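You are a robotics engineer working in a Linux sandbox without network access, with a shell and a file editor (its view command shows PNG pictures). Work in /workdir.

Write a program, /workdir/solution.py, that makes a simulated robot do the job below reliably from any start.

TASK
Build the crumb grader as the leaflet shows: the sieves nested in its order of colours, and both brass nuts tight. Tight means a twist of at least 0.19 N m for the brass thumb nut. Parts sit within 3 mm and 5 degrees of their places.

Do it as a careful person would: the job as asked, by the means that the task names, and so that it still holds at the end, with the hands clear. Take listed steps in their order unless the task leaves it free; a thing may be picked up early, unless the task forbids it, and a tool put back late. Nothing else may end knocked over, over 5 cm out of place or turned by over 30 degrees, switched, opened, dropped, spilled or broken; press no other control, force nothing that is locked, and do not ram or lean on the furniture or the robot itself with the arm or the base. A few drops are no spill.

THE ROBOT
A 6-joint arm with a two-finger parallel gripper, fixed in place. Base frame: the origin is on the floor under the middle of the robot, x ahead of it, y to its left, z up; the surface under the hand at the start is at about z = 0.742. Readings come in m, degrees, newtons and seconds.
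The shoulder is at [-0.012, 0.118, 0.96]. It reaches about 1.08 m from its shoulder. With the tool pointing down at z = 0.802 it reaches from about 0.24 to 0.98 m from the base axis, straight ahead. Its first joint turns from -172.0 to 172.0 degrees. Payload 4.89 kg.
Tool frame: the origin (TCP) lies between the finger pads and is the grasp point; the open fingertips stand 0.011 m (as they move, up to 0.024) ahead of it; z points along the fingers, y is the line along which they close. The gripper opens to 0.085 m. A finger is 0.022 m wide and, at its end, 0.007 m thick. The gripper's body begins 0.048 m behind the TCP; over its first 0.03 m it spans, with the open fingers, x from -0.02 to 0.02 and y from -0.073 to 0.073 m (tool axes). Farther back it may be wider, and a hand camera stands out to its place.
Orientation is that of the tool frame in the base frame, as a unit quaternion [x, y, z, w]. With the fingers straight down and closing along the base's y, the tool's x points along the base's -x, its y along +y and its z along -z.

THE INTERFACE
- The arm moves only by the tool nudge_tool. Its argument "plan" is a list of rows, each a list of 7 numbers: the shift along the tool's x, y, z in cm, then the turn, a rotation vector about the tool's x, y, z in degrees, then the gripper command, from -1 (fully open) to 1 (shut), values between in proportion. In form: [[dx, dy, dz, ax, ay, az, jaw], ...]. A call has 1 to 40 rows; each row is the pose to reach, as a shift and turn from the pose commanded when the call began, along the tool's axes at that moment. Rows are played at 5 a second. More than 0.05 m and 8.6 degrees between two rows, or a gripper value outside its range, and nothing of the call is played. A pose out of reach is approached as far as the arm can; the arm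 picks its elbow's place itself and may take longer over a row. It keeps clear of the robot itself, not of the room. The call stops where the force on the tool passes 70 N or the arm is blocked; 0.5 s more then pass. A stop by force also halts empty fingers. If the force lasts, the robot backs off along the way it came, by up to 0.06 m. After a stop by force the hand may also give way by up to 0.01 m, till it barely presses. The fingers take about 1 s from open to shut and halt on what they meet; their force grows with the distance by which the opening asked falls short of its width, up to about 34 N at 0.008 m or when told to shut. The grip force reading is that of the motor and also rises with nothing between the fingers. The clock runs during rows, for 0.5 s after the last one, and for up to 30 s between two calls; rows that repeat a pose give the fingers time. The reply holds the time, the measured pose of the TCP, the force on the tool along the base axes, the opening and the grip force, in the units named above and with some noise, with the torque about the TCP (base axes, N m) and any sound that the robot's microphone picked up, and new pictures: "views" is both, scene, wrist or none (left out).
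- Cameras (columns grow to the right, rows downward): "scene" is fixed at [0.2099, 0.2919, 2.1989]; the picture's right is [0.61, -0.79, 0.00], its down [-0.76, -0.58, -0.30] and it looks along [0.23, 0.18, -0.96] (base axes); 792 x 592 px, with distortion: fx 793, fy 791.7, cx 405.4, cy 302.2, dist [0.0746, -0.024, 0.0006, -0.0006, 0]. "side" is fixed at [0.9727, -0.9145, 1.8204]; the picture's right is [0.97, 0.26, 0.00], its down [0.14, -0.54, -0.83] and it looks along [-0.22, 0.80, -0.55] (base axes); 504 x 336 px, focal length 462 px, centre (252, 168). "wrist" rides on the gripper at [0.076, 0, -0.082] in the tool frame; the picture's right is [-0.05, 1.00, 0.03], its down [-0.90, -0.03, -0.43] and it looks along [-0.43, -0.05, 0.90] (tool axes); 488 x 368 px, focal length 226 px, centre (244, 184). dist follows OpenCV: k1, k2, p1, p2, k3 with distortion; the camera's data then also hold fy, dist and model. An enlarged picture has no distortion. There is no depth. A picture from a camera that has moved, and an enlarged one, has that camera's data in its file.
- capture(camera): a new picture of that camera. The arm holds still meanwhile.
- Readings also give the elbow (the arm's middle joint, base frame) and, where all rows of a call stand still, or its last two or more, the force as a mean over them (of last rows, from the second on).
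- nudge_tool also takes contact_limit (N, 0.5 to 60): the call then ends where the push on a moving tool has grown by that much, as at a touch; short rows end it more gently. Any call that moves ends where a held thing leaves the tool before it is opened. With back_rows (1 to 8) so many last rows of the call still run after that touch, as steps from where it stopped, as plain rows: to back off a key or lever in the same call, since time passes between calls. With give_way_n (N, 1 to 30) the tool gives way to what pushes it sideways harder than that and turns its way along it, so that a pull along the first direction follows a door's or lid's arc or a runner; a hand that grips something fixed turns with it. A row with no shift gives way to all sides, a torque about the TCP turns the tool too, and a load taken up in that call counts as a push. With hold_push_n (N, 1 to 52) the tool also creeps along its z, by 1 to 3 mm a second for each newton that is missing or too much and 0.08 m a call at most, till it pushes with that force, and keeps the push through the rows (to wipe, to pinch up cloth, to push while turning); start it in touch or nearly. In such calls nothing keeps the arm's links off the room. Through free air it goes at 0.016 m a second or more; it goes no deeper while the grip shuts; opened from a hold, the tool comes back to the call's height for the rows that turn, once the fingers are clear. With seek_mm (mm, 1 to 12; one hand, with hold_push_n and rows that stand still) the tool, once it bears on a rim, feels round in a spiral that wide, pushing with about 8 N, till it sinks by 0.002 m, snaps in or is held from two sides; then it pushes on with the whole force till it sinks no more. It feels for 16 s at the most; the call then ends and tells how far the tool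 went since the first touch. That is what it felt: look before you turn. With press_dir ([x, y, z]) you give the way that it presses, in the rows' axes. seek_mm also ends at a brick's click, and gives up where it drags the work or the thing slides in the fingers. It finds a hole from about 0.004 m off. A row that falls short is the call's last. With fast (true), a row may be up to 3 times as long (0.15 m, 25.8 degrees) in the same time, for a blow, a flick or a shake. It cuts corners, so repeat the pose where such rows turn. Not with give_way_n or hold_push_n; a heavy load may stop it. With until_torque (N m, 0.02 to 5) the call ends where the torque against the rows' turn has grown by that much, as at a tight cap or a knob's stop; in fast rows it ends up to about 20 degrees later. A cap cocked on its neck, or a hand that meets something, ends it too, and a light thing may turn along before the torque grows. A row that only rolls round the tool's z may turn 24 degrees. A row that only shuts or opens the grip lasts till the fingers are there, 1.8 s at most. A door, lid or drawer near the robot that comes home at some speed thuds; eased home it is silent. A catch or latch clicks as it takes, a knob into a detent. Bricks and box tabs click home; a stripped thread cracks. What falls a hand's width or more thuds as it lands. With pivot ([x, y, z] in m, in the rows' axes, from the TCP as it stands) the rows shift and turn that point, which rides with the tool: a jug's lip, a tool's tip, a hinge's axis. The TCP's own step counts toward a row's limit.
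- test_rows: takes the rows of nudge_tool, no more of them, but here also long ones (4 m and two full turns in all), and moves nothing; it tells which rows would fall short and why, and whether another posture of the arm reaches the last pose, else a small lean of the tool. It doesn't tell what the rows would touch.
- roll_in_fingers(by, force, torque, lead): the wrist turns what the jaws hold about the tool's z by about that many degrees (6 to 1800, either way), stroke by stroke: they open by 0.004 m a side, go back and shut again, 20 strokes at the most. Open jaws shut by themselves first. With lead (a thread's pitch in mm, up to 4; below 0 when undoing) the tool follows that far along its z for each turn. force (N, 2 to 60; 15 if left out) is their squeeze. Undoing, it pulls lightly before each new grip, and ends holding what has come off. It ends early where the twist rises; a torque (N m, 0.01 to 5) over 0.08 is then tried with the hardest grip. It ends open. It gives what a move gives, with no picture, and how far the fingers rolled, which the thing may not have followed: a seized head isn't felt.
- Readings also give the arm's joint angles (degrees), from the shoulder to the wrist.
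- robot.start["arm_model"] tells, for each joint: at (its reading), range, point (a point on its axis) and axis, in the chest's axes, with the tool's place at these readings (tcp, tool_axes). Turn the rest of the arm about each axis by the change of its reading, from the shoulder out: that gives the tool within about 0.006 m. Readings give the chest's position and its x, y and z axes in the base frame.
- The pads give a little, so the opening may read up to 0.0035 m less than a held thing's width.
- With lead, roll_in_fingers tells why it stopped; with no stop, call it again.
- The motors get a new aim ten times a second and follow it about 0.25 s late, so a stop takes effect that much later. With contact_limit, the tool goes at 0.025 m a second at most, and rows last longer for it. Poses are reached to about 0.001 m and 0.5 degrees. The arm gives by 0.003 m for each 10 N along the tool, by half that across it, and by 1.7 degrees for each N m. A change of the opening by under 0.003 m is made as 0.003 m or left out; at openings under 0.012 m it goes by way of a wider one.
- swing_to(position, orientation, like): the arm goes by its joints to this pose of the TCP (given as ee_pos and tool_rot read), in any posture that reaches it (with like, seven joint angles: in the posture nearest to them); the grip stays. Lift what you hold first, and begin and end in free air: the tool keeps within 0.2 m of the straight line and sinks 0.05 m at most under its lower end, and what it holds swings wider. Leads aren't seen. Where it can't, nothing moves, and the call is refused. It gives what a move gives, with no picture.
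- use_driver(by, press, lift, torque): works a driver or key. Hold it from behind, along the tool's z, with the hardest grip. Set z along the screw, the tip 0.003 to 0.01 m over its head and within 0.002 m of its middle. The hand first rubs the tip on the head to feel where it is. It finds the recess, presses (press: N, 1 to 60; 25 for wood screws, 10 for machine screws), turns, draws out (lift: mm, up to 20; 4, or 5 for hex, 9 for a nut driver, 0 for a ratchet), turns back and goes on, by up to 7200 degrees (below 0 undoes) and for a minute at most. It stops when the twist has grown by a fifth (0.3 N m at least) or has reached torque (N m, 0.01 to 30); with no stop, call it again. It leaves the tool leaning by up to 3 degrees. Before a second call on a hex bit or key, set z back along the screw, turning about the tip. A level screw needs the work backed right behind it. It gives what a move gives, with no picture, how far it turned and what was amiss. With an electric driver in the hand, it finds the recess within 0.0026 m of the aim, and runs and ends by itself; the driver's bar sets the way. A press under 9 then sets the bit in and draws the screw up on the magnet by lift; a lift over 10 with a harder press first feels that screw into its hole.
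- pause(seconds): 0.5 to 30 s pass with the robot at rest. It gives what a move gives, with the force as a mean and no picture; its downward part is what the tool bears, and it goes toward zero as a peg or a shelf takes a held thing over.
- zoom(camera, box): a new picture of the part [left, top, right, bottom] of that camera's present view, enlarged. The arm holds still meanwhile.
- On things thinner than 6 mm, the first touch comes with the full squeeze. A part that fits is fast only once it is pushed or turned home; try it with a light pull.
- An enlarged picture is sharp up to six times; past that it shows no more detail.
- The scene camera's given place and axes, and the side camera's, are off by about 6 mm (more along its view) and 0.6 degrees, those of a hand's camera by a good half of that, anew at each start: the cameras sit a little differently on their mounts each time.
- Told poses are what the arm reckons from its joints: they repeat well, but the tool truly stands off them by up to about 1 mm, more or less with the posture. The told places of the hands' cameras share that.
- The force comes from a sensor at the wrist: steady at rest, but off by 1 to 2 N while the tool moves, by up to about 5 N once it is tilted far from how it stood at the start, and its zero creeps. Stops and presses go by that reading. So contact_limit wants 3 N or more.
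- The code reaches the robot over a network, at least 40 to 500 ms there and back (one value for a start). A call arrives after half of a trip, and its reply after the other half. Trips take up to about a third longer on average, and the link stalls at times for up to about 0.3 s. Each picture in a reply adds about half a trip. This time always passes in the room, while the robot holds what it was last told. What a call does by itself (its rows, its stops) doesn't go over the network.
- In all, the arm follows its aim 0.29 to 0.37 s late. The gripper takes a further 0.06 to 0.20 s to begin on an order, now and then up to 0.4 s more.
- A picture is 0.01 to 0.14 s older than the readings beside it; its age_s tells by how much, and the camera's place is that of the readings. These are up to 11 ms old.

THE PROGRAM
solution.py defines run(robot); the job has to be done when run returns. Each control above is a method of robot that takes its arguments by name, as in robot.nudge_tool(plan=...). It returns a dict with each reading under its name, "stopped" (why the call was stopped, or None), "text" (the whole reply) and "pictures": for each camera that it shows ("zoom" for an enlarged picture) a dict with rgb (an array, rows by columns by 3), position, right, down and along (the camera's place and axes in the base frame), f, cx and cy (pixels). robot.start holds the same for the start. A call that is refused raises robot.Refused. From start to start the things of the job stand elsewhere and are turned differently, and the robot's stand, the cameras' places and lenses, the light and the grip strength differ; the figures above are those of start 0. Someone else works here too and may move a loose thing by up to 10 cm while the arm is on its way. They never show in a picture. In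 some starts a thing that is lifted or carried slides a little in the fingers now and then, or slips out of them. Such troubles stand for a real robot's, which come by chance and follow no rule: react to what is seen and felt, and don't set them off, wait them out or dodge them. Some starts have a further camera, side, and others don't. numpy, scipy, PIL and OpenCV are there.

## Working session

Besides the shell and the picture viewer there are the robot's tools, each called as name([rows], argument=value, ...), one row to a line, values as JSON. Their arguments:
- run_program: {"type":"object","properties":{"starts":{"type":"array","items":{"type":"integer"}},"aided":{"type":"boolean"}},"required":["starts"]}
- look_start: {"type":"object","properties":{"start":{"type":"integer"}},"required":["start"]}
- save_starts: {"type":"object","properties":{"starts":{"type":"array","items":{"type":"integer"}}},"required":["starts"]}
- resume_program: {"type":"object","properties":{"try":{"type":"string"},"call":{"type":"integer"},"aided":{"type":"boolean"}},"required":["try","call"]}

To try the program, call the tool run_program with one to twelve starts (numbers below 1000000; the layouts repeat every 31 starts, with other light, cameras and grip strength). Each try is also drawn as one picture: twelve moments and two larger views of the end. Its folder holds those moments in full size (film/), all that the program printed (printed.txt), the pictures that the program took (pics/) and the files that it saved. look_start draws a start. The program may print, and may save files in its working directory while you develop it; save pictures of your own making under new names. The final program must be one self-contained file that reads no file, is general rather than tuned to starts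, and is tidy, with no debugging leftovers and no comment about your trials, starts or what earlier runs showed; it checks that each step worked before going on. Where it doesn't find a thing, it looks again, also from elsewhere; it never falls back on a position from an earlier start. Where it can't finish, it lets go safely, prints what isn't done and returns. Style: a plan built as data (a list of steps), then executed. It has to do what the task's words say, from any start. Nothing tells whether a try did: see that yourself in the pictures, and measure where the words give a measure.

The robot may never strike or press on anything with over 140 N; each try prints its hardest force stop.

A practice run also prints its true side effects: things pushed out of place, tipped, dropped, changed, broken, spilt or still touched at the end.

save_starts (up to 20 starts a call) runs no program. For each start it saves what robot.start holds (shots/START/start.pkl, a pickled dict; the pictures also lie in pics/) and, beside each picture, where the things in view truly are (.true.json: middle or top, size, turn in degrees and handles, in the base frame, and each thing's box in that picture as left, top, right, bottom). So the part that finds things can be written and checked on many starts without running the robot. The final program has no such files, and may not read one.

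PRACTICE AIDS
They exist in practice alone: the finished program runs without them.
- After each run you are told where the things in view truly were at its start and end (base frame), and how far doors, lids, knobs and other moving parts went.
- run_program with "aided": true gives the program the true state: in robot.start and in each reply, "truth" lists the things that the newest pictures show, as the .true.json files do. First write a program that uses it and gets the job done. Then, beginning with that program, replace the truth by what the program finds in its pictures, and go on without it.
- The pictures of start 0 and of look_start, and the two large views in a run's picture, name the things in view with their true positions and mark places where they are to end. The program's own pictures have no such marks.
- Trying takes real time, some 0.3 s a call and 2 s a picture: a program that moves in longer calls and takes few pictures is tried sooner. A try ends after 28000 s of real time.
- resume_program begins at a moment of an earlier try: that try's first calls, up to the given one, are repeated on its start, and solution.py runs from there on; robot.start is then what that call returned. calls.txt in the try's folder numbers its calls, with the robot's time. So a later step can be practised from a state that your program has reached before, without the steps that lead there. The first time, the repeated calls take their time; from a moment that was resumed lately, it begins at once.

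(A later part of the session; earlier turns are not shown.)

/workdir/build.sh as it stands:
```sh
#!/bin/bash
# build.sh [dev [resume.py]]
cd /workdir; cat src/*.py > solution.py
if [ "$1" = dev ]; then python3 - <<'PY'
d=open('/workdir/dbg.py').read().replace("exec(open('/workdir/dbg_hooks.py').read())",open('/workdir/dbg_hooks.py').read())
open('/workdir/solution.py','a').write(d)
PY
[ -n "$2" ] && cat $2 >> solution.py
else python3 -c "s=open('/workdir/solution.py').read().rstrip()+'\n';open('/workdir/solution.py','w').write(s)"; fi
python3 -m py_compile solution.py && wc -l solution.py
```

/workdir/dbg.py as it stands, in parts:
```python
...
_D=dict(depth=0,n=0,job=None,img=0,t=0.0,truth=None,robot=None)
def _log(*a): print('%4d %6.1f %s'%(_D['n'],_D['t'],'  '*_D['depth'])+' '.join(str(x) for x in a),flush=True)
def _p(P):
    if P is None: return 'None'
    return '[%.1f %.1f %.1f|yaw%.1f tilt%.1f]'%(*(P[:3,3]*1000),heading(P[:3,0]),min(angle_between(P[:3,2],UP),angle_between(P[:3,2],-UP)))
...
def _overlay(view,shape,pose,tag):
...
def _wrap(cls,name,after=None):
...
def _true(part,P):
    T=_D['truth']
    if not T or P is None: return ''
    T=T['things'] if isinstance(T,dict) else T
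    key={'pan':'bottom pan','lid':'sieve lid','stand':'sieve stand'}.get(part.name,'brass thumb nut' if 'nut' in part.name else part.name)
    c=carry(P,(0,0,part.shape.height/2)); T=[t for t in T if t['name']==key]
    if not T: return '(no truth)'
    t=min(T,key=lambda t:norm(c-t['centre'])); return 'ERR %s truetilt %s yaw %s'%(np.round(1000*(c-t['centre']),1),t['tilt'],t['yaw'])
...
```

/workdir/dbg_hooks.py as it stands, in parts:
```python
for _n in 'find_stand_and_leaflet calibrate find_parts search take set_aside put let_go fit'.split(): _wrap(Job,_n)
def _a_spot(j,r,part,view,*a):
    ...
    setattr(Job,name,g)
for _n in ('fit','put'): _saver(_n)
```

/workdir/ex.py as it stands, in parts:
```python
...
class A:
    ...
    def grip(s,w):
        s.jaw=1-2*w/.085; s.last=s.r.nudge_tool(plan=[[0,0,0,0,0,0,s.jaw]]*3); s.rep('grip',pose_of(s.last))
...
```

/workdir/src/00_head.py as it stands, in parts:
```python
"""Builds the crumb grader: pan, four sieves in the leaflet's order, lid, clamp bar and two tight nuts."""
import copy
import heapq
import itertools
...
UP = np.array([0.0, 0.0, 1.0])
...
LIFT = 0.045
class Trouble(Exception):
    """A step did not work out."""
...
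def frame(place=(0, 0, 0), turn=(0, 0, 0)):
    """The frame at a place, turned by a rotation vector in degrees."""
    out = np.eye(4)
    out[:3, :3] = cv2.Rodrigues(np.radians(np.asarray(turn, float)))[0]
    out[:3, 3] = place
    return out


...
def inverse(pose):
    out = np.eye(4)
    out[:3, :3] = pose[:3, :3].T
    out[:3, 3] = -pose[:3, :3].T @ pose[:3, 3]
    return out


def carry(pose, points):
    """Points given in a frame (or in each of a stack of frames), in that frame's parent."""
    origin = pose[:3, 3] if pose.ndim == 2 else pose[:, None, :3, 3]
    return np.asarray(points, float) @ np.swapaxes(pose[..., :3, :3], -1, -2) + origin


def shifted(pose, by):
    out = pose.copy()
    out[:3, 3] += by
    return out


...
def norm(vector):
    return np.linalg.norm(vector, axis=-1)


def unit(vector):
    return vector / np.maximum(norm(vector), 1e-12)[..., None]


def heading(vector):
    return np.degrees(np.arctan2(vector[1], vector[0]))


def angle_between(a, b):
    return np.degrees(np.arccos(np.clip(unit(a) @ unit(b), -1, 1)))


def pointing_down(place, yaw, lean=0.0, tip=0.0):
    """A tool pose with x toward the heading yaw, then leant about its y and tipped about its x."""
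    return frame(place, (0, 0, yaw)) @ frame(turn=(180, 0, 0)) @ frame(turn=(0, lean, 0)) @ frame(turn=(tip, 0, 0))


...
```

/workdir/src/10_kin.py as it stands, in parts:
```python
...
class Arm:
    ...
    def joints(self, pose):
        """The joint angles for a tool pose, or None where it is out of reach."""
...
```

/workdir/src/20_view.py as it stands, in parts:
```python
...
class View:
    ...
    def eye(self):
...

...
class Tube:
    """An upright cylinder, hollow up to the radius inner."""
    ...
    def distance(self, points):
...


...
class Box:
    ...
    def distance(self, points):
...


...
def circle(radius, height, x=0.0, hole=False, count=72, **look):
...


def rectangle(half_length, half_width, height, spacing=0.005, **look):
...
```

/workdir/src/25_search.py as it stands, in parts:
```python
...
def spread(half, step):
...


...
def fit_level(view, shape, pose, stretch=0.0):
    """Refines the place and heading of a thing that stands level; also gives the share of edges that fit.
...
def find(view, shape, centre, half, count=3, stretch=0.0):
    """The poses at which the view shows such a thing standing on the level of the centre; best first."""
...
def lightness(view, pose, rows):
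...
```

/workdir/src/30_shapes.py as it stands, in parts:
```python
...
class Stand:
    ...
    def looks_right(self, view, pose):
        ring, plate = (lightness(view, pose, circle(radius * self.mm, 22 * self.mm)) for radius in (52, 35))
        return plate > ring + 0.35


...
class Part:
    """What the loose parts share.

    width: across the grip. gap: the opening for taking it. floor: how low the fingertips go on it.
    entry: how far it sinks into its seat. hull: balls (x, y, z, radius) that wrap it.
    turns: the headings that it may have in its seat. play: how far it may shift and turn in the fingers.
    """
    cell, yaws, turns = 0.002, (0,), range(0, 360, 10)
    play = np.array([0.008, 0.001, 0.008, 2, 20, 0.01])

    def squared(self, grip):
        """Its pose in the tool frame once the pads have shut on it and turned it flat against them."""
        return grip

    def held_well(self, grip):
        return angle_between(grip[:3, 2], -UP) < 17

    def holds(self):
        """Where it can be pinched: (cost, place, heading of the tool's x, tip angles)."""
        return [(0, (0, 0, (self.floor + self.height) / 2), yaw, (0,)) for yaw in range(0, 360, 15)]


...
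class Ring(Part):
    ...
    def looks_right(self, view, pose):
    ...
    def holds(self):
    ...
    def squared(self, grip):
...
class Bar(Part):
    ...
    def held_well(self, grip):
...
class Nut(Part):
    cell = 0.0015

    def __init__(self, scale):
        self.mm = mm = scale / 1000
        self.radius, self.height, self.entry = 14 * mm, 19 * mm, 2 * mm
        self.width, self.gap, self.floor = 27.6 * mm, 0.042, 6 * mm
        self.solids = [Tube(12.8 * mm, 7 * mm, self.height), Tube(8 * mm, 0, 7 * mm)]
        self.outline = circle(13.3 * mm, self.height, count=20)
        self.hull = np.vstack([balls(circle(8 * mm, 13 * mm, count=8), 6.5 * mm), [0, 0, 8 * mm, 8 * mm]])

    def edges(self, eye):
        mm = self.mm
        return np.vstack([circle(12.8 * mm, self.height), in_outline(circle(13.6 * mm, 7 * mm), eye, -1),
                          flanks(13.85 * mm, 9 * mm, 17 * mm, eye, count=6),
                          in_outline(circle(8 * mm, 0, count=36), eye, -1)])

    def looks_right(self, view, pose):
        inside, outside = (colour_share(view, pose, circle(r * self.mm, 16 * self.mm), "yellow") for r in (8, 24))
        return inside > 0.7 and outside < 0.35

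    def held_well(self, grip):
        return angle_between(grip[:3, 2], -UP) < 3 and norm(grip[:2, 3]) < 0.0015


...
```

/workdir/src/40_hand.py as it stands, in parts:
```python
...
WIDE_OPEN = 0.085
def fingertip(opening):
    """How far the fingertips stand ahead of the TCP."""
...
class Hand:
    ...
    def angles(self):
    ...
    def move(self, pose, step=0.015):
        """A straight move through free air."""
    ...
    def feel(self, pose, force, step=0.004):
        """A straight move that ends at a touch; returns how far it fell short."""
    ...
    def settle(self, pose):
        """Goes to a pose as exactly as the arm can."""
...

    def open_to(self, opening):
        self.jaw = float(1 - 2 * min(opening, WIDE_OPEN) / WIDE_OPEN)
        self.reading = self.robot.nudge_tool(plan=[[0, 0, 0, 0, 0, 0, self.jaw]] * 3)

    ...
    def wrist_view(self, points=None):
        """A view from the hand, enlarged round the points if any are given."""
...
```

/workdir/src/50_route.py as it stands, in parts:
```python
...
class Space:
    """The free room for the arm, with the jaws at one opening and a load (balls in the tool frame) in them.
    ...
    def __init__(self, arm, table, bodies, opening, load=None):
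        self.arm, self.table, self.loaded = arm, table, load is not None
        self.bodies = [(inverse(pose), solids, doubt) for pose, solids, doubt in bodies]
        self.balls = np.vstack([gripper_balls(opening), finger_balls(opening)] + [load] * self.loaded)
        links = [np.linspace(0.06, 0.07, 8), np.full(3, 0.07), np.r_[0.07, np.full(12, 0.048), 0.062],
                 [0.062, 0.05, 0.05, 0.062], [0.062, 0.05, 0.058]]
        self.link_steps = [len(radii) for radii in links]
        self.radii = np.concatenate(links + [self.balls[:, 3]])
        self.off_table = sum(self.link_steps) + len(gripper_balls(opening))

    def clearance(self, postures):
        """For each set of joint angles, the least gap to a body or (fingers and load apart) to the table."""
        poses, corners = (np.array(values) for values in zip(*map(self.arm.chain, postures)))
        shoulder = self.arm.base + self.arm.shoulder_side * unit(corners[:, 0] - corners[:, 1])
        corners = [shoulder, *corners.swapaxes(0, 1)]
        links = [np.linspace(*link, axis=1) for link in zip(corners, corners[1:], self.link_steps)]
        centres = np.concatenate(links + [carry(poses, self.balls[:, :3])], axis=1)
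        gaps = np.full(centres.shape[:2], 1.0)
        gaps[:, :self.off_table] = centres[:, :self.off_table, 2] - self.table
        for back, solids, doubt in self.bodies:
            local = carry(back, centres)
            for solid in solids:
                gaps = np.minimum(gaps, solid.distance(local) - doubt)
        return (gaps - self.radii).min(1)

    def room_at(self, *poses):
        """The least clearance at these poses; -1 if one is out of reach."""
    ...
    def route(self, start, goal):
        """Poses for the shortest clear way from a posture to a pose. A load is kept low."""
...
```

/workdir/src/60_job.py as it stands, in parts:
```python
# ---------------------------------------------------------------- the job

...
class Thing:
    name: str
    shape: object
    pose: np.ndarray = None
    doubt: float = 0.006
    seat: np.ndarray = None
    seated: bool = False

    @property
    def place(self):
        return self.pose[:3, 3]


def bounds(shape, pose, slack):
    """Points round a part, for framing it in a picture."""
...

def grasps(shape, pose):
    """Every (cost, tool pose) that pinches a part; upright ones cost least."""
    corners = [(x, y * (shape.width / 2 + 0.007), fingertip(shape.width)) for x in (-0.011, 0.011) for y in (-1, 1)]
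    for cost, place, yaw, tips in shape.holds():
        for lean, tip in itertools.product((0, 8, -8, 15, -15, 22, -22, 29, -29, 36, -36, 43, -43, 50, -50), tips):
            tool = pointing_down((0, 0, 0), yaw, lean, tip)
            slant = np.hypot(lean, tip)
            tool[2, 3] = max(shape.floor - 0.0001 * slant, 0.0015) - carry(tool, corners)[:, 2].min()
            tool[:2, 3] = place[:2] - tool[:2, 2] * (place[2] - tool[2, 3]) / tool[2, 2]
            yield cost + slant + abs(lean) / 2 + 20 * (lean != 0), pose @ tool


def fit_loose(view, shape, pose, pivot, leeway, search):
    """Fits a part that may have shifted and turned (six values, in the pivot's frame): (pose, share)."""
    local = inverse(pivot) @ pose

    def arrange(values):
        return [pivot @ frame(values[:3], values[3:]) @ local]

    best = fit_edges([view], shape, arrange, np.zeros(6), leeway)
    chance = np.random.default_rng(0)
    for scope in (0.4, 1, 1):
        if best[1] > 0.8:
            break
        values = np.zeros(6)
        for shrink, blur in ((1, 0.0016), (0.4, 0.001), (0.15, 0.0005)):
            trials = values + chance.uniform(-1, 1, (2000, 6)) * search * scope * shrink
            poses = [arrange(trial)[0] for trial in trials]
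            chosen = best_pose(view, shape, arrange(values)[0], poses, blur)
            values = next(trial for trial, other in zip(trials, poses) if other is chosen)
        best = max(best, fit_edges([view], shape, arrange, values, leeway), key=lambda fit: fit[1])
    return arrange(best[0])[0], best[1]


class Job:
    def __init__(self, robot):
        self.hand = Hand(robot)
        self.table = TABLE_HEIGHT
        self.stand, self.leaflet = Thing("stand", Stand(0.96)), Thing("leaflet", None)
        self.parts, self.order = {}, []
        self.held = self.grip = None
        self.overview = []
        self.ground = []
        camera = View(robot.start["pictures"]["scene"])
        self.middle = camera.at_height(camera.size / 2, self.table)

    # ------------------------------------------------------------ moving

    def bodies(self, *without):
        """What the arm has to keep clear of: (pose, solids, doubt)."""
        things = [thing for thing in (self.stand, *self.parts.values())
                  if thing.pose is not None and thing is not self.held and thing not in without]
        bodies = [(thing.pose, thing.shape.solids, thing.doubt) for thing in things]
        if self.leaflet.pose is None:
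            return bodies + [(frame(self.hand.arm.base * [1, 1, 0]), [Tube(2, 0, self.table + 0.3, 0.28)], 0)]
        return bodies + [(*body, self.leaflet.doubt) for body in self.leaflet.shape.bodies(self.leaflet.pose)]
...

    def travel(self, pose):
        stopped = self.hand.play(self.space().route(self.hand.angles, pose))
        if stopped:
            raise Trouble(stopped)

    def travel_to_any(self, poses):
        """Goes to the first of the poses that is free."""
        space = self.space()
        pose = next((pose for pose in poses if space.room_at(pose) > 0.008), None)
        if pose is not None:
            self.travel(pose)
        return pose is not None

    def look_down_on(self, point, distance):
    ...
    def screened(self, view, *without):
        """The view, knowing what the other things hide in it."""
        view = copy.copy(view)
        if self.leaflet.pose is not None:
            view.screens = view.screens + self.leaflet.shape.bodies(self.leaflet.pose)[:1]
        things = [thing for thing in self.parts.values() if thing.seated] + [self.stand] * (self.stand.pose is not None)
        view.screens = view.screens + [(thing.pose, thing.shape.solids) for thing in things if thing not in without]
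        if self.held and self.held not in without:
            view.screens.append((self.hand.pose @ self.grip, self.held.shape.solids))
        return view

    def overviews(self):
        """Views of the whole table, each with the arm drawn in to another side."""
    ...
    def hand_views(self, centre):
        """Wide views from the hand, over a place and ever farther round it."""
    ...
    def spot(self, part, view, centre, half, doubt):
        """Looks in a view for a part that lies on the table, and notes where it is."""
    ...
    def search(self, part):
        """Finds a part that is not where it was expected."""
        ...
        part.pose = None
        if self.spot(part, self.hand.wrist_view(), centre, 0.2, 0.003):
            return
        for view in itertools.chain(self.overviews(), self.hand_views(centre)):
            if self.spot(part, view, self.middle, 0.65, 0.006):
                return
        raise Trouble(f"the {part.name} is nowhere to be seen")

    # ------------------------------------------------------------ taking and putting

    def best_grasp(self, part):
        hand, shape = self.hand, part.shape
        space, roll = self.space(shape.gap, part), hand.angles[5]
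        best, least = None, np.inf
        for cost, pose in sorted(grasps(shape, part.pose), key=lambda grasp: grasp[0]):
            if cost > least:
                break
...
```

```bash
cd /workdir && head -14 runs/015_start0/printed.txt | cut -c1-520; grep -n "torque" runs/015_start0/calls.txt | head -3
```

```text
 290  726.1 settle([557.2 516.3 927.0|yaw5.3 tilt0.0]) -> None miss [-0.3  0.2  0.6] cpu0.0
zero [-0.08, 0.03, -0.01]
 292  735.8 . nudge_tool {'until_torque': 0.1} z927.1 F [-0.4, 0.7, 3.1] T [-0.06, -0.03, -0.02] op26.1 g 33.3 
 293  735.8 stroke [('sieve', 0.823, -55.0, 0), ('clamp', 0.892, -55.0, 0), ('brass', 0.908, -45.0, 0)] q6 95.1
 297  749.9 settle([557.2 516.3 926.2|yaw5.3 tilt0.0]) -> None miss [0.2 0.3 0. ] cpu0.0
zero [-0.05, 0.05, 0.0]
 299  759.8 . nudge_tool {'until_torque': 0.1} z925.5 F [-2.0, 3.3, 1.1] T [-0.08, -0.04, 0.01] op26.4 g 33.9 
 300  759.8 stroke [('sieve', 0.823, -55.0, 0), ('clamp', 0.892, -55.0, 0), ('brass', 0.907, 73.0, 0)] q6 95.2
 304  773.8 settle([557.2 516.3 925.4|yaw5.3 tilt0.0]) -> None miss [-0.4 -0.1  0.2] cpu0.0
zero [-0.05, -0.01, -0.02]
 306  786.5 . nudge_tool {'until_torque': 0.1} z925.2 F [-0.5, 0.6, 0.6] T [-0.1, -0.05, -0.02] op26.7 g 33.7 
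 307  786.5 stroke [('sieve', 0.823, -55.0, 0), ('clamp', 0.892, -55.0, 0), ('brass', 0.906, -172.0, 0)] q6 95.2
97.0 0.0; 99.0 0.01; 101.0 -0.01; 103.0 0.0; 105.1 0.01; 106.9 0.01; 108.8 0.0; 111.0 0.0; 112.8 0.01; 114.7 0.01; 116.7 0.0; 118.9 0.01; 121.0 0.0; 122.8 0.0; 124.7 0.0; 126.7 0.01; 128.8 0.01; 130.8 0.02; 132.8 0.01; 134.8 0.0; 136.9 0.0; 138.9 0.01; 140.7 0.03; 142.9 0.02; 144.8 0.01;  333  824.2 tight [('sieve', 0.823, -55.0, 0), ('clamp', 0.892, -54.0, 1), ('brass', 0.906, 139.0, 0)] q6 144.8
 344  850.9 settle([477.5 628.6 924.6|yaw16.2 tilt0.0]) -> None miss [ 0.2 -0.4  0. ] cpu0.0
```

```bash
cd /workdir && ls runs/015_start0/*.pkl; cat > r1.py <<'EOF'
RESUME='/workdir/runs/015_start0/state_424.pkl'
def resumed(job):
    h=job.hand; R=h.robot; mm=job.stand.shape.mm
    def look(tag):
        v=h.wrist_view(); 
        _log(tag,[(t['name'][:5],t['centre'][2],t['yaw'],t['tilt']) for t in _D['truth'] if t['name'] in('brass thumb nut','sieve stand','clamp bar')],'q6',h.angles[5])
    for k in range(3):
        h.reading=R.roll_in_fingers(by=180,lead=1.22,torque=.26); look('roll')
    h.open_to(0)
    for k in range(36):
        h.reading=R.nudge_tool(plan=[[0,0,0,0,0,a,1] for a in (2,4,6,6,6)]); print('%.0f'%h.angles[5],h.reading['torque'][2],end='; ')
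        if k%12==11: look('tight')
EOF
./build.sh dev r1.py
```

```text
runs/015_start0/state_333.pkl
runs/015_start0/state_387.pkl
runs/015_start0/state_424.pkl
1570 solution.py
```

resume_program(try="runs/015_start0", call=424, aided=true)

```text
start 0: the program ran to its end; ended at 1123 s after 46 calls; force stops 0; side effects: wj thumb1 is still touched; picture: runs/016_start0/film.png
truly, at the start (base frame, m): sieve stand middle [0.518, 0.572, 0.823], turned -55.0 degrees; bottom pan middle [0.229, 0.663, 0.757], turned 61.0 degrees; blue sieve middle [0.499, 0.925, 0.757], turned -63.0 degrees; green sieve middle [0.717, 0.24, 0.757], turned -102.0 degrees; yellow sieve middle [0.241, 0.862, 0.757], turned 37.0 degrees; red sieve middle [0.638, 0.418, 0.757], turned 160.0 degrees; sieve lid middle [0.867, 0.42, 0.758], turned 39.0 degrees; clamp bar middle [0.445, 0.763, 0.747], turned -40.0 degrees; brass thumb nut middle [0.729, 0.516, 0.751], turned 47.0 degrees; brass thumb nut middle [0.95, 0.17, 0.751], turned -11.0 degrees
truly, at the end (base frame, m): sieve stand middle [0.518, 0.572, 0.823], turned -55.0 degrees; bottom pan middle [0.518, 0.573, 0.775], turned 117.0 degrees; blue sieve middle [0.518, 0.572, 0.798], turned -87.0 degrees; green sieve middle [0.518, 0.572, 0.822], turned -78.0 degrees; yellow sieve middle [0.518, 0.572, 0.845], turned 2.0 degrees; red sieve middle [0.518, 0.572, 0.868], turned 176.0 degrees; sieve lid middle [0.518, 0.572, 0.892], turned 55.0 degrees; clamp bar middle [0.518, 0.572, 0.891], turned -55.0 degrees; brass thumb nut middle [0.478, 0.628, 0.906], turned 143.0 degrees; brass thumb nut middle [0.557, 0.516, 0.905], turned 33.0 degrees; grader leaflet middle [0.727, 0.751, 0.874],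 turned -42.0 degrees
 425 1023.3 . roll_in_fingers {'by': 180, 'lead': 1.22, 'torque': 0.26} z921.3 F [0.3, 0.6, 0.4] T [-0.09, 0.05, -0.01] op40.3 g 0.2 mean force: [0.02, 0.21, 0.49] / fingers rolled: 1.0 / strokes: 2 / stopped: the twist at the wrist rose to the torque asked for
 426 1023.3 roll [('sieve', 0.823, -55.0, 0), ('clamp', 0.891, -55.0, 0), ('brass', 0.906, 143.0, 0), ('brass', 0.906, 81.0, 0)] q6 -90.7
 427 1036.3 . roll_in_fingers {'by': 180, 'lead': 1.22, 'torque': 0.26} z921.2 F [0.4, 0.4, 0.4] T [-0.06, 0.07, 0.01] op39.1 g 0.1 mean force: [0.34, 0.3, 0.41] / fingers rolled: 1.0 / strokes: 2 / stopped: the twist at the wrist rose to the torque asked for
 428 1036.3 roll [('sieve', 0.823, -55.0, 0), ('clamp', 0.891, -55.0, 0), ('brass', 0.906, 143.0, 0), ('brass', 0.906, 79.0, 0)] q6 -89.3
 429 1049.0 . roll_in_fingers {'by': 180, 'lead': 1.22, 'torque': 0.26} z921.2 F [0.1, 0.5, 0.2] T [-0.08, 0.03, -0.01] op39.1 g 0.0 mean force: [0.15, 0.3, 0.4] / fingers rolled: 1.0 / strokes: 2 / stopped: the twist at the wrist rose to the torque asked for
 430 1049.0 roll [('sieve', 0.823, -55.0, 0), ('clamp', 0.891, -55.0, 0), ('brass', 0.906, 143.0, 0), ('brass', 0.906, 78.0, 0)] q6 -87.9
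-82 0.21; -76 0.32; -70 0.3; -65 0.25; -58 0.36; -52 0.34; -47 0.33; -40 0.16; -34 0.21; -28 0.08; -22 0.17; -17 0.28;  444 1074.2 tight [('sieve', 0.823, -55.0, 0), ('clamp', 0.891, -55.0, 0), ('brass', 0.906, 143.0, 0), ('brass', 0.905, 40.0, 0)] q6 -16.6
-10 0.15; -4 0.1; 2 -0.05; 8 -0.11; 14 0.28; 19 0.21; 26 0.24; 32 0.05; 38 0.0; 44 0.07; 50 0.34; 56 0.17;  457 1098.1 tight [('sieve', 0.823, -55.0, 0), ('clamp', 0.891, -55.0, 0), ('brass', 0.906, 143.0, 0), ('brass', 0.905, 36.0, 0)] q6 55.8
62 0.14; 68 0.03; 74 0.1; 80 0.3; 86 0.15; 92 0.14; 98 0.06; 104 0.08; 109 0.38; 116 0.18; 122 0.15; 128 0.04;  470 1122.2 tight [('sieve', 0.823, -55.0, 0), ('clamp', 0.891, -55.0, 0), ('brass', 0.906, 143.0, 0), ('brass', 0.905, 33.0, 0)] q6 128.0
 470 1122.2 END cpu 1
```

```bash
cd /workdir && python3 - <<'EOF'
f='src/60_job.py'; s=open(f).read()
a=s.index("    # ------------------------------------------------------------ taking and putting")
head=s[:a].rstrip()+"\n\n\n"
head=head.replace("# ---------------------------------------------------------------- the job","# ---------------------------------------------------------------- finding the things")
head=head.replace("class Job:\n",'class Survey:\n    """Knows where the things are, and moves the arm among them."""\n\n')
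ga=head.index("def grasps("); gb=head.index("def fit_loose(")
grasps=head[ga:gb]; head=head[:ga]+head[gb:]
head=head.rstrip()+'''

    def check_stand(self):
        """Sees that the stand is where it was measured, and follows it if it is not."""
        stand, seated = self.stand, [part for part in self.parts.values() if part.seated]
        shape = copy.copy(stand.shape)
        shape.solids = shape.solids + [Tube(52 * shape.mm, 0, part.seat[2, 3] + part.shape.height) for part in seated[:5]]
        tips = [(x, 0, shape.height) for x in shape.posts]
        pose, share = fit_level(self.screened(self.hand.wrist_view(), stand), shape, stand.pose)
        if share < 0.55:
            views = (self.screened(view, stand, *seated) for view in self.hand_views(stand.place))
            pose = next((pose for view in views for pose in find(view, shape, stand.place, 0.15)), None)
            if pose is None:
                raise Trouble("the stand is nowhere to be seen")
            pose = pose @ frame(turn=(0, 0, 180 * (pose[:3, 0] @ stand.pose[:3, 0] < 0)))
        if norm(carry(pose, tips) - carry(stand.pose, tips)).max() > 0.0015:
            stand.pose = pose
            for part in seated:
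                part.pose = pose @ part.seat


'''
open('src/60_survey.py','w').write(head)
import os; os.remove(f)
open('src/65_job.py','w').write('''# ---------------------------------------------------------------- handling the parts

'''+grasps+'''class Job(Survey):
    def best_grasp(self, part):
        hand, shape = self.hand, part.shape
        space, roll = self.space(shape.gap, part), hand.angles[5]
        best, least = None, np.inf
        for cost, pose in sorted(grasps(shape, part.pose), key=lambda grasp: grasp[0]):
            if cost > least:
                break
            angles = hand.arm.joints(shifted(pose, part.doubt * unit(pose[:3, 3] - hand.arm.base)))
            if angles is not None:
                room = space.room_at(pose, shifted(pose, LIFT * UP), *(pose @ frame((0, 0, -back)) for back in (0.02, 0.045)))
                cost += abs(angles[5] - shape.roll) / 40 + abs(angles[5] - roll) / 60
                cost += 300 * max(0.025 - room, 0) + 8000 * max(0.004 - room, 0)
                if room > -0.002 and cost < least:
                    best, least = pose, cost
        if best is None:
            raise Trouble(f"the {part.name} can't be reached")
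        return best

    def close_look(self, part):
        """Measures a part from just short of its grasp; False if it isn't there."""
        grasp = self.best_grasp(part)
        offset = carry(inverse(grasp), part.place)[0]
        if not self.travel_to_any(grasp @ frame((ahead, 0, -back)) for ahead in (offset - 0.02, 0) for back in (0.11, 0.08, 0.14)):
            self.look_down_on(part.place, 0.2)
        view = self.hand.wrist_view(bounds(part.shape, part.pose, 0.012))
        if part.place[2] > self.table + 0.003:
            return self.measure(part, view)
        return self.spot(part, view, part.place, 0.025, 0.001)

    def measure(self, part, view):
        """Corrects the pose of a part that need not stand level; False if it isn't there."""
        play = np.array([0.008, 0.008, 0.006, 10, 10, part.shape.play[5]])
        pose, share = fit_loose(self.screened(view, part), part.shape, part.pose, part.pose, play / 8, play)
        if share > 0.55:
            part.pose, part.doubt = pose, 0.001
        return share > 0.55

    def measure_grip(self):
        """Sees how the held part lies in the fingers."""
        hand, shape = self.hand, self.held.shape
        pose, pinch = hand.pose @ self.grip, hand.pose @ frame((0, 0, fingertip(shape.width) - 0.007))
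        if abs(hand.opening - shape.width) < 0.007:
            view = self.screened(hand.wrist_view(bounds(shape, pose, 0.008)), self.held)
            pose, share = fit_loose(view, shape, pose, pinch, shape.play / 5, shape.play)
            if share > 0.55 and shape.looks_right(view, pose):
                self.grip = inverse(hand.pose) @ pose
                return
        raise Trouble(f"the {self.held.name} is not in the fingers as it should be")

    def take(self, part):
        hand = self.hand
        hand.open_to(WIDE_OPEN)
        for _ in range(4):
            if part.pose is not None and self.close_look(part):
                break
            self.search(part)
        else:
            raise Trouble(f"the {part.name} could not be measured")
        grasp = self.best_grasp(part)
        hand.open_to(part.shape.gap)
        near = grasp @ frame((0, 0, -0.035))
        self.travel(near)
        hand.move(near)
        if hand.feel(grasp, 5) > 0.003:
            hand.move(near)
            raise Trouble(f"the fingers met something on their way to the {part.name}")
        hand.settle(grasp)
        hand.open_to(0)
        self.held, self.grip = part, part.shape.squared(inverse(hand.pose) @ part.pose)
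        try:
            self.measure_grip()
        except Trouble:
            self.let_go()
            raise
        hand.move(shifted(hand.pose, LIFT * UP), 0.01)

    def placing(self, seats, height):
        """Of the (cost, pose) pairs for the held part, the pose that the arm comes down to best; or None."""
        space, roll = self.space(), self.hand.angles[5]
        bare = Space(self.hand.arm, self.table, self.bodies(), self.held.shape.gap)
        best, least = None, np.inf
        for cost, seat in seats:
            tool = seat @ inverse(self.grip)
            angles = self.hand.arm.joints(tool)
            if angles is not None and cost < least:
                room = min(space.room_at(shifted(tool, height * UP)) + 0.01, bare.room_at(tool, tool @ frame((0, 0, -0.04))))
                cost += abs(angles[5] - roll) / 60 + abs(angles[5] - self.held.shape.roll) / 50 + 500 * max(0.02 - room, 0)
                if room > 0.0005 and cost < least:
                    best, least = seat, cost
        return best

    def let_go(self):
        hand, part = self.hand, self.held
        part.pose, self.held = hand.pose @ self.grip, None
        hand.open_to(part.shape.gap - 0.004)
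        hand.move(hand.pose @ frame((0, 0, -0.04)), 0.01)

    def set_aside(self):
        """Stands the held part on a free patch of table where it can be taken upright."""
        hand, part = self.hand, self.held
        now = hand.pose @ self.grip
        known = cv2.convexHull(np.array(self.ground, np.float32)[:, :2].copy())
        places = np.array([self.middle + [x, y, 0] for x in spread(0.6, 0.02) for y in spread(0.6, 0.02)])
        reach = norm((places - hand.arm.base)[:, :2])
        outside = np.array([-cv2.pointPolygonTest(known, tuple(place[:2]), True) for place in places])
        free = np.min([solid.distance(carry(inverse(pose), places + 0.008 * UP)) - doubt
                       for pose, solids, doubt in self.bodies() for solid in solids], axis=0) - part.shape.radius
        costs = 30 * norm(places - now[:3, 3]) + 300 * np.maximum(0.045 - free, 0) + 100 * np.maximum(outside, 0)
        good = np.flatnonzero((reach > 0.42) & (reach < 0.87) & (outside < 0.04) & (free > 0.01))
        seats = [(costs[index] + abs(turn) / 30, frame(places[index], (0, 0, heading(now[:3, 0]) + turn)))
                 for index in sorted(good, key=costs.__getitem__)[:150] for turn in (0, 25, -25)]
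        seat = self.placing(seats, LIFT)
        if seat is None:
            raise Trouble(f"there is no room to put the {part.name} down")
        self.travel(shifted(seat @ inverse(self.grip), LIFT * UP))
        with contextlib.suppress(Trouble):
            self.measure_grip()
        tool = seat @ inverse(self.grip)
        hand.feel(shifted(tool, 0.008 * UP), 4)
        hand.feel(shifted(tool, -0.002 * UP), 3, 0.0012)
        self.let_go()
        part.pose = seat

    def over_seat(self, height):
        """The tool pose that has the held part so far short of entering its seat."""
        part = self.held
        return shifted(self.stand.pose @ part.seat @ inverse(self.grip), (part.shape.entry + height) * UP)

    def put(self):
        """Carries the held part to its seat and lowers it till it bears there. False if the grip won't do for that."""
        hand, part = self.hand, self.held
        shape = part.shape
        seat = self.placing([(0, self.stand.pose @ part.seat @ frame(turn=(0, 0, turn))) for turn in shape.turns], LIFT)
        if seat is None or not shape.held_well(self.grip):
            return False
        part.seat = inverse(self.stand.pose) @ seat
        for stop_short in (True, False):
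            self.travel(self.over_seat(0.012), stop_short)
            self.measure_grip()
            if not shape.held_well(self.grip):
                return False
        self.check_stand()
        self.travel(self.over_seat(0.004))
        hand.settle(self.over_seat(0.003))
        hand.feel(self.over_seat(-shape.entry - 0.004), 4, 0.0012)
        if carry(inverse(self.stand.pose @ part.seat) @ hand.pose, self.grip[:3, 3])[2] > 0.0028:
            hand.move(self.over_seat(0.012), 0.004)
            raise Trouble(f"the {part.name} did not go into its seat")
        return True

    def bring(self, part):
        """Ends with the part on its seat, still held. A part that lies badly in the fingers is taken anew."""
        for _ in range(4):
            if not self.held:
                self.take(part)
            if self.put():
                return
            self.set_aside()
        raise Trouble(f"no good grip on the {part.name} was found")

    def check_seat(self, part):
        part.pose = seat = self.stand.pose @ part.seat
        seen = self.measure(part, self.hand.wrist_view(bounds(part.shape, seat, 0.008)))
        if not seen or norm(part.place - seat[:3, 3]) > 0.003 or angle_between(part.pose[:3, 2], UP) > 4:
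            raise Trouble(f"the {part.name} does not sit in its place")

    def stack(self, name, seat):
        part = self.parts[name]
        part.seat = seat
        self.bring(part)
        self.let_go()
        self.check_seat(part)
        part.pose, part.doubt, part.seated = self.stand.pose @ part.seat, 0.0, True

    # ------------------------------------------------------------ the nuts

    def start_nut(self, name, seat):
        """Sets a nut on its post and turns it under a light push till a light pull shows that the thread has taken."""
        hand, part = self.hand, self.parts[name]
        part.seat = seat
        self.bring(part)
        post, turn = hand.pose @ self.grip, min(240, 160 - hand.angles[5])
        poses = [post @ frame(turn=(0, 0, -angle)) @ inverse(self.grip) for angle in np.arange(0, turn, 7.5)]
        stopped = hand.play(poses, hold_push_n=4)
        pressed = hand.pose
        hand.move(shifted(pressed, 0.0035 * UP), 0.001)
        if stopped or hand.pose[2, 3] - pressed[2, 3] > 0.0012:
            hand.move(self.over_seat(0.012), 0.004)
            raise Trouble(f"the {name} did not take its thread")
        self.held, part.doubt, part.seated = None, 0.0, True
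        self.sink(part, turn)
        hand.open_to(part.shape.gap)

    def sink(self, part, turn):
        part.seat = shifted(part.seat, -part.shape.lead * turn / 360 * UP)
        part.pose = self.stand.pose @ part.seat

    def straddle(self, part, roll):
        """Brings the open fingers round a nut on its post, upright and with the wrist rolled so far."""
        hand, shape = self.hand, part.shape
        place = part.place + (shape.floor + fingertip(shape.width)) * UP
        bearing = heading(place - hand.arm.base) + 170
        yaw = bearing + hand.arm.joints(pointing_down(place, bearing))[5]
        if norm(hand.pose[:3, 3] - place) > 0.008:
            hand.open_to(shape.gap)
            hand.move(shifted(hand.pose, max(place[2] + 0.035 - hand.pose[2, 3], 0) * UP))
            self.travel(pointing_down(place + 0.035 * UP, yaw - hand.angles[5]))
            if hand.feel(pointing_down(place, yaw - hand.angles[5]), 5) > 0.003:
                raise Trouble(f"the fingers met something on their way to the {part.name}")
        hand.move(pointing_down(place, yaw - hand.angles[5]))
        hand.roll(roll - hand.angles[5])
        hand.settle(pointing_down(place, yaw - roll))

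    def run_down(self, name, height):
        """Turns a nut down to a height on its post, or till it is snug."""
        hand, part = self.hand, self.parts[name]
        self.straddle(part, -150)
        stops = 0
        while stops < 2 and (left := (part.seat[2, 3] - height) / part.shape.lead * 360) > 10:
            hand.roll(-150 - hand.angles[5])
            hand.open_to(0)
            stops = stops + 1 if hand.roll(min(left, 300), part.shape.lead, until_torque=0.12) else 0
            self.sink(part, hand.angles[5] + 150)
            hand.open_to(part.shape.gap)
        self.check_seat(part)

    def tighten(self, name, torques):
        """Turns a nut till the wrist feels the first of these torques that the pads can carry."""
        hand, part = self.hand, self.parts[name]
        for torque in torques:
            self.straddle(part, 0)
            hand.reading = hand.robot.roll_in_fingers(by=270, lead=1000 * part.shape.lead, torque=torque, force=30)
            if "rose to the torque" in hand.reading["text"]:
                return
        raise Trouble(f"the {name} is not tight")

    # ------------------------------------------------------------ when a step fails, and at the end

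    def recover(self):
        """Gets the hand into free air, with what it still holds."""
        hand = self.hand
        if self.held:
            hand.open_to(0)
            if hand.opening < max(self.held.shape.width - 0.02, 0.001):
                part, self.held = self.held, None
                pose = hand.pose @ self.grip
                part.pose, part.doubt = frame((*pose[:2, 3], self.table), (0, 0, heading(pose[:3, 0]))), 0.006
        if not self.held:
            hand.feel(hand.pose @ frame((0, 0, -0.03)), 8)

    def withdraw(self):
        hand = self.hand
        if self.held:
            self.set_aside()
        hand.feel(hand.pose @ frame((0, 0, -0.04)), 8)
        next(self.overviews(), None)


''')
open('src/70_plan.py','w').write('''# ---------------------------------------------------------------- the plan
# A step is (what it is called, the method of Job that does and checks it, its arguments).

TRIES = 6
TIGHTENING = (0.3, 0.3, 0.26, 0.23, 0.21)

SURVEY = [
    ("find the stand and the leaflet", Job.find_stand_and_leaflet),
    ("measure the stand", Job.calibrate),
    ("align the scene camera", Job.align_scene),
    ("find the parts", Job.find_parts),
    ("read the leaflet", Job.read_leaflet),
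]


def assembly(order, mm):
    """Both nuts are run down before either is tightened: one alone would lever the bar off the other post."""
    names = ["pan", *(f"{colour} sieve" for colour in order), "lid", "clamp bar"]
    heights = 18, 42, 66, 90, 114, 138, 148
    return [(f"seat the {name}", Job.stack, name, frame((0, 0, height * mm))) for name, height in zip(names, heights)] + [
        ("start the first nut", Job.start_nut, "first nut", frame((70 * mm, 0, 165 * mm))),
        ("run the first nut down to near the bar", Job.run_down, "first nut", 159.1 * mm),
        ("start the second nut", Job.start_nut, "second nut", frame((-70 * mm, 0, 165 * mm))),
        ("run the second nut down on the bar", Job.run_down, "second nut", 158.1 * mm),
        ("run the first nut down on the bar", Job.run_down, "first nut", 157.9 * mm),
        ("tighten the first nut", Job.tighten, "first nut", TIGHTENING),
        ("tighten the second nut", Job.tighten, "second nut", TIGHTENING),
        ("try the first nut again", Job.tighten, "first nut", TIGHTENING[2:]),
        ("try the second nut again", Job.tighten, "second nut", TIGHTENING[2:]),
    ]


def execute(job, plan, failures):
    """Takes the steps in their order; returns those that are not done."""
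    for index, (title, action, *arguments) in enumerate(plan):
        for _ in range(TRIES):
            try:
                action(job, *arguments)
                break
            except failures as failure:
                print(f"{title}: {failure}")
                with contextlib.suppress(*failures):
                    job.recover()
        else:
            return [step[0] for step in plan[index:]]
    return []


def run(robot):
    job, failures = Job(robot), (Trouble, robot.Refused)
    undone = execute(job, SURVEY, failures)
    undone += ["build the grader"] if undone else execute(job, assembly(job.order, job.stand.shape.mm), failures)
    undone += execute(job, [("take the hand clear", Job.withdraw)], failures)
    print("Not done: " + "; ".join(undone) if undone else "The grader is built and both nuts are tight.")


''')
f='src/00_head.py'; s=open(f).read(); s=s.replace("import copy\n","import contextlib\nimport copy\n"); open(f,'w').write(s)
f='src/30_shapes.py'; s=open(f).read()
s=s.replace('''    turns: the headings that it may have in its seat. play: how far it may shift and turn in the fingers.
    """
    cell, yaws, turns = 0.002, (0,), range(0, 360, 10)''','''    turns: the headings that it may have in its seat. play: how far it may shift and turn in the fingers.
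    roll: the angle of the last joint that suits it.
    """
    cell, yaws, turns, roll = 0.002, (0,), range(0, 360, 10), 0''')
s=s.replace('''    cell = 0.0015

    def __init__(self, scale):
        self.mm = mm = scale / 1000
        self.radius, self.height, self.entry = 14 * mm, 19 * mm, 2 * mm''','''    cell, roll = 0.0015, -90

    def __init__(self, scale):
        self.mm = mm = scale / 1000
        self.radius, self.height, self.entry, self.lead = 14 * mm, 19 * mm, 2 * mm, 1.25 * mm''')
s=s.replace('''        ring, plate = (lightness(view, pose, circle(radius * self.mm, 22 * self.mm)) for radius in (52, 35))
        return plate > ring + 0.35''','''        plate, table = (rectangle(x * self.mm, y * self.mm, self.plate) for x, y in ((88, 60), (115, 85)))
        return lightness(view, pose, plate) > lightness(view, pose, table) + 0.1''')
open(f,'w').write(s)
f='src/40_hand.py'; s=open(f).read()
s=s.replace('''    def open_to(self, opening):''','''    def roll(self, degrees, lead=0.0, **options):
        """Rolls about the tool's z, advancing by the lead for each turn; returns why it stopped early, or None."""
        if abs(degrees) < 1:
            return None
        turns = np.linspace(0, degrees, 2 + int(abs(degrees) / 20))[1:].tolist()
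        self.reading = self.robot.nudge_tool(plan=[[0, 0, lead * turn / 3.6, 0, 0, turn, self.jaw] for turn in turns], **options)
        return self.reading["stopped"]

    def open_to(self, opening):''')
open(f,'w').write(s)
f='src/60_survey.py'; s=open(f).read()
a=s.index("    def travel(self, pose):"); b=s.index("    def travel_to_any")
s=s[:a]+'''    def travel(self, pose, stop_short=False):
        """Goes round the things to a pose. Near the stand a load goes by feel, or stops short there."""
        hand, space = self.hand, self.space()
        poses = space.route(hand.angles, pose)
        near = [False] * len(poses)
        if self.held:
            space.keep([(thing.pose, thing.shape.solids, 0) for thing in (self.stand, *self.parts.values())
                        if thing.seated or thing is self.stand])
            near = [space.room_at(pose) < 0.035 for pose in poses]
        for close, stretch in itertools.groupby(zip(near, poses), key=lambda pair: pair[0]):
            if close and stop_short:
                return
            stopped = hand.play([pose for _, pose in stretch], **({"contact_limit": 6} if close else {}))
            if stopped:
                raise Trouble(stopped)

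'''+s[b:]
open(f,'w').write(s)
f='src/50_route.py'; s=open(f).read()
s=s.replace("        self.bodies = [(inverse(pose), solids, doubt) for pose, solids, doubt in bodies]\n","        self.bodies = bodies\n")
s=s.replace("""        for back, solids, doubt in self.bodies:
            local = carry(back, centres)""","""        for pose, solids, doubt in self.bodies:
            local = carry(inverse(pose), centres)""")
open(f,'w').write(s)
f='src/60_survey.py'; s=open(f).read()
s=s.replace('''            space.keep([(thing.pose, thing.shape.solids, 0) for thing in (self.stand, *self.parts.values())
                        if thing.seated or thing is self.stand])''','''            space.bodies = [(thing.pose, thing.shape.solids, 0) for thing in (self.stand, *self.seated)]''')
s=s.replace('''    # ------------------------------------------------------------ moving
''','''    @property
    def seated(self):
        return sorted((part for part in self.parts.values() if part.seated), key=lambda part: part.seat[2, 3])

    # ------------------------------------------------------------ moving
''')
s=s.replace("things = [thing for thing in self.parts.values() if thing.seated] + [self.stand]","things = self.seated + [self.stand]")
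s=s.replace("stand, seated = self.stand, [part for part in self.parts.values() if part.seated]","stand, seated = self.stand, self.seated")
open(f,'w').write(s)
s=open('dbg_hooks.py').read()
s=s.replace("take set_aside put let_go fit'","take set_aside put let_go stack start_nut run_down tighten recover withdraw'").replace("('fit','put')","('stack','start_nut','run_down','tighten','recover')")
s+='''_wrap(Job,'measure',lambda j,r,p,v:'in stand %s %s'%(_p(inverse(j.stand.pose@(p.seat if p.seat is not None else np.eye(4)))@p.pose),_true(p,p.pose)))
_flv=fit_level
def _cs(j,f=Job.check_stand):
    def fl(view,shape,pose,*a):
        r=_flv(view,shape,pose,*a); _overlay(view,shape,r[0],'stand %.2f'%r[1]); _log('check_stand %.2f'%r[1],_p(inverse(j.stand.pose)@r[0])); return r
    globals()['fit_level']=fl
    try: f(j)
    finally: globals()['fit_level']=_flv
Job.check_stand=_cs
'''
open('dbg_hooks.py','w').write(s)
EOF
./build.sh dev
```

```text
1762 solution.py
```

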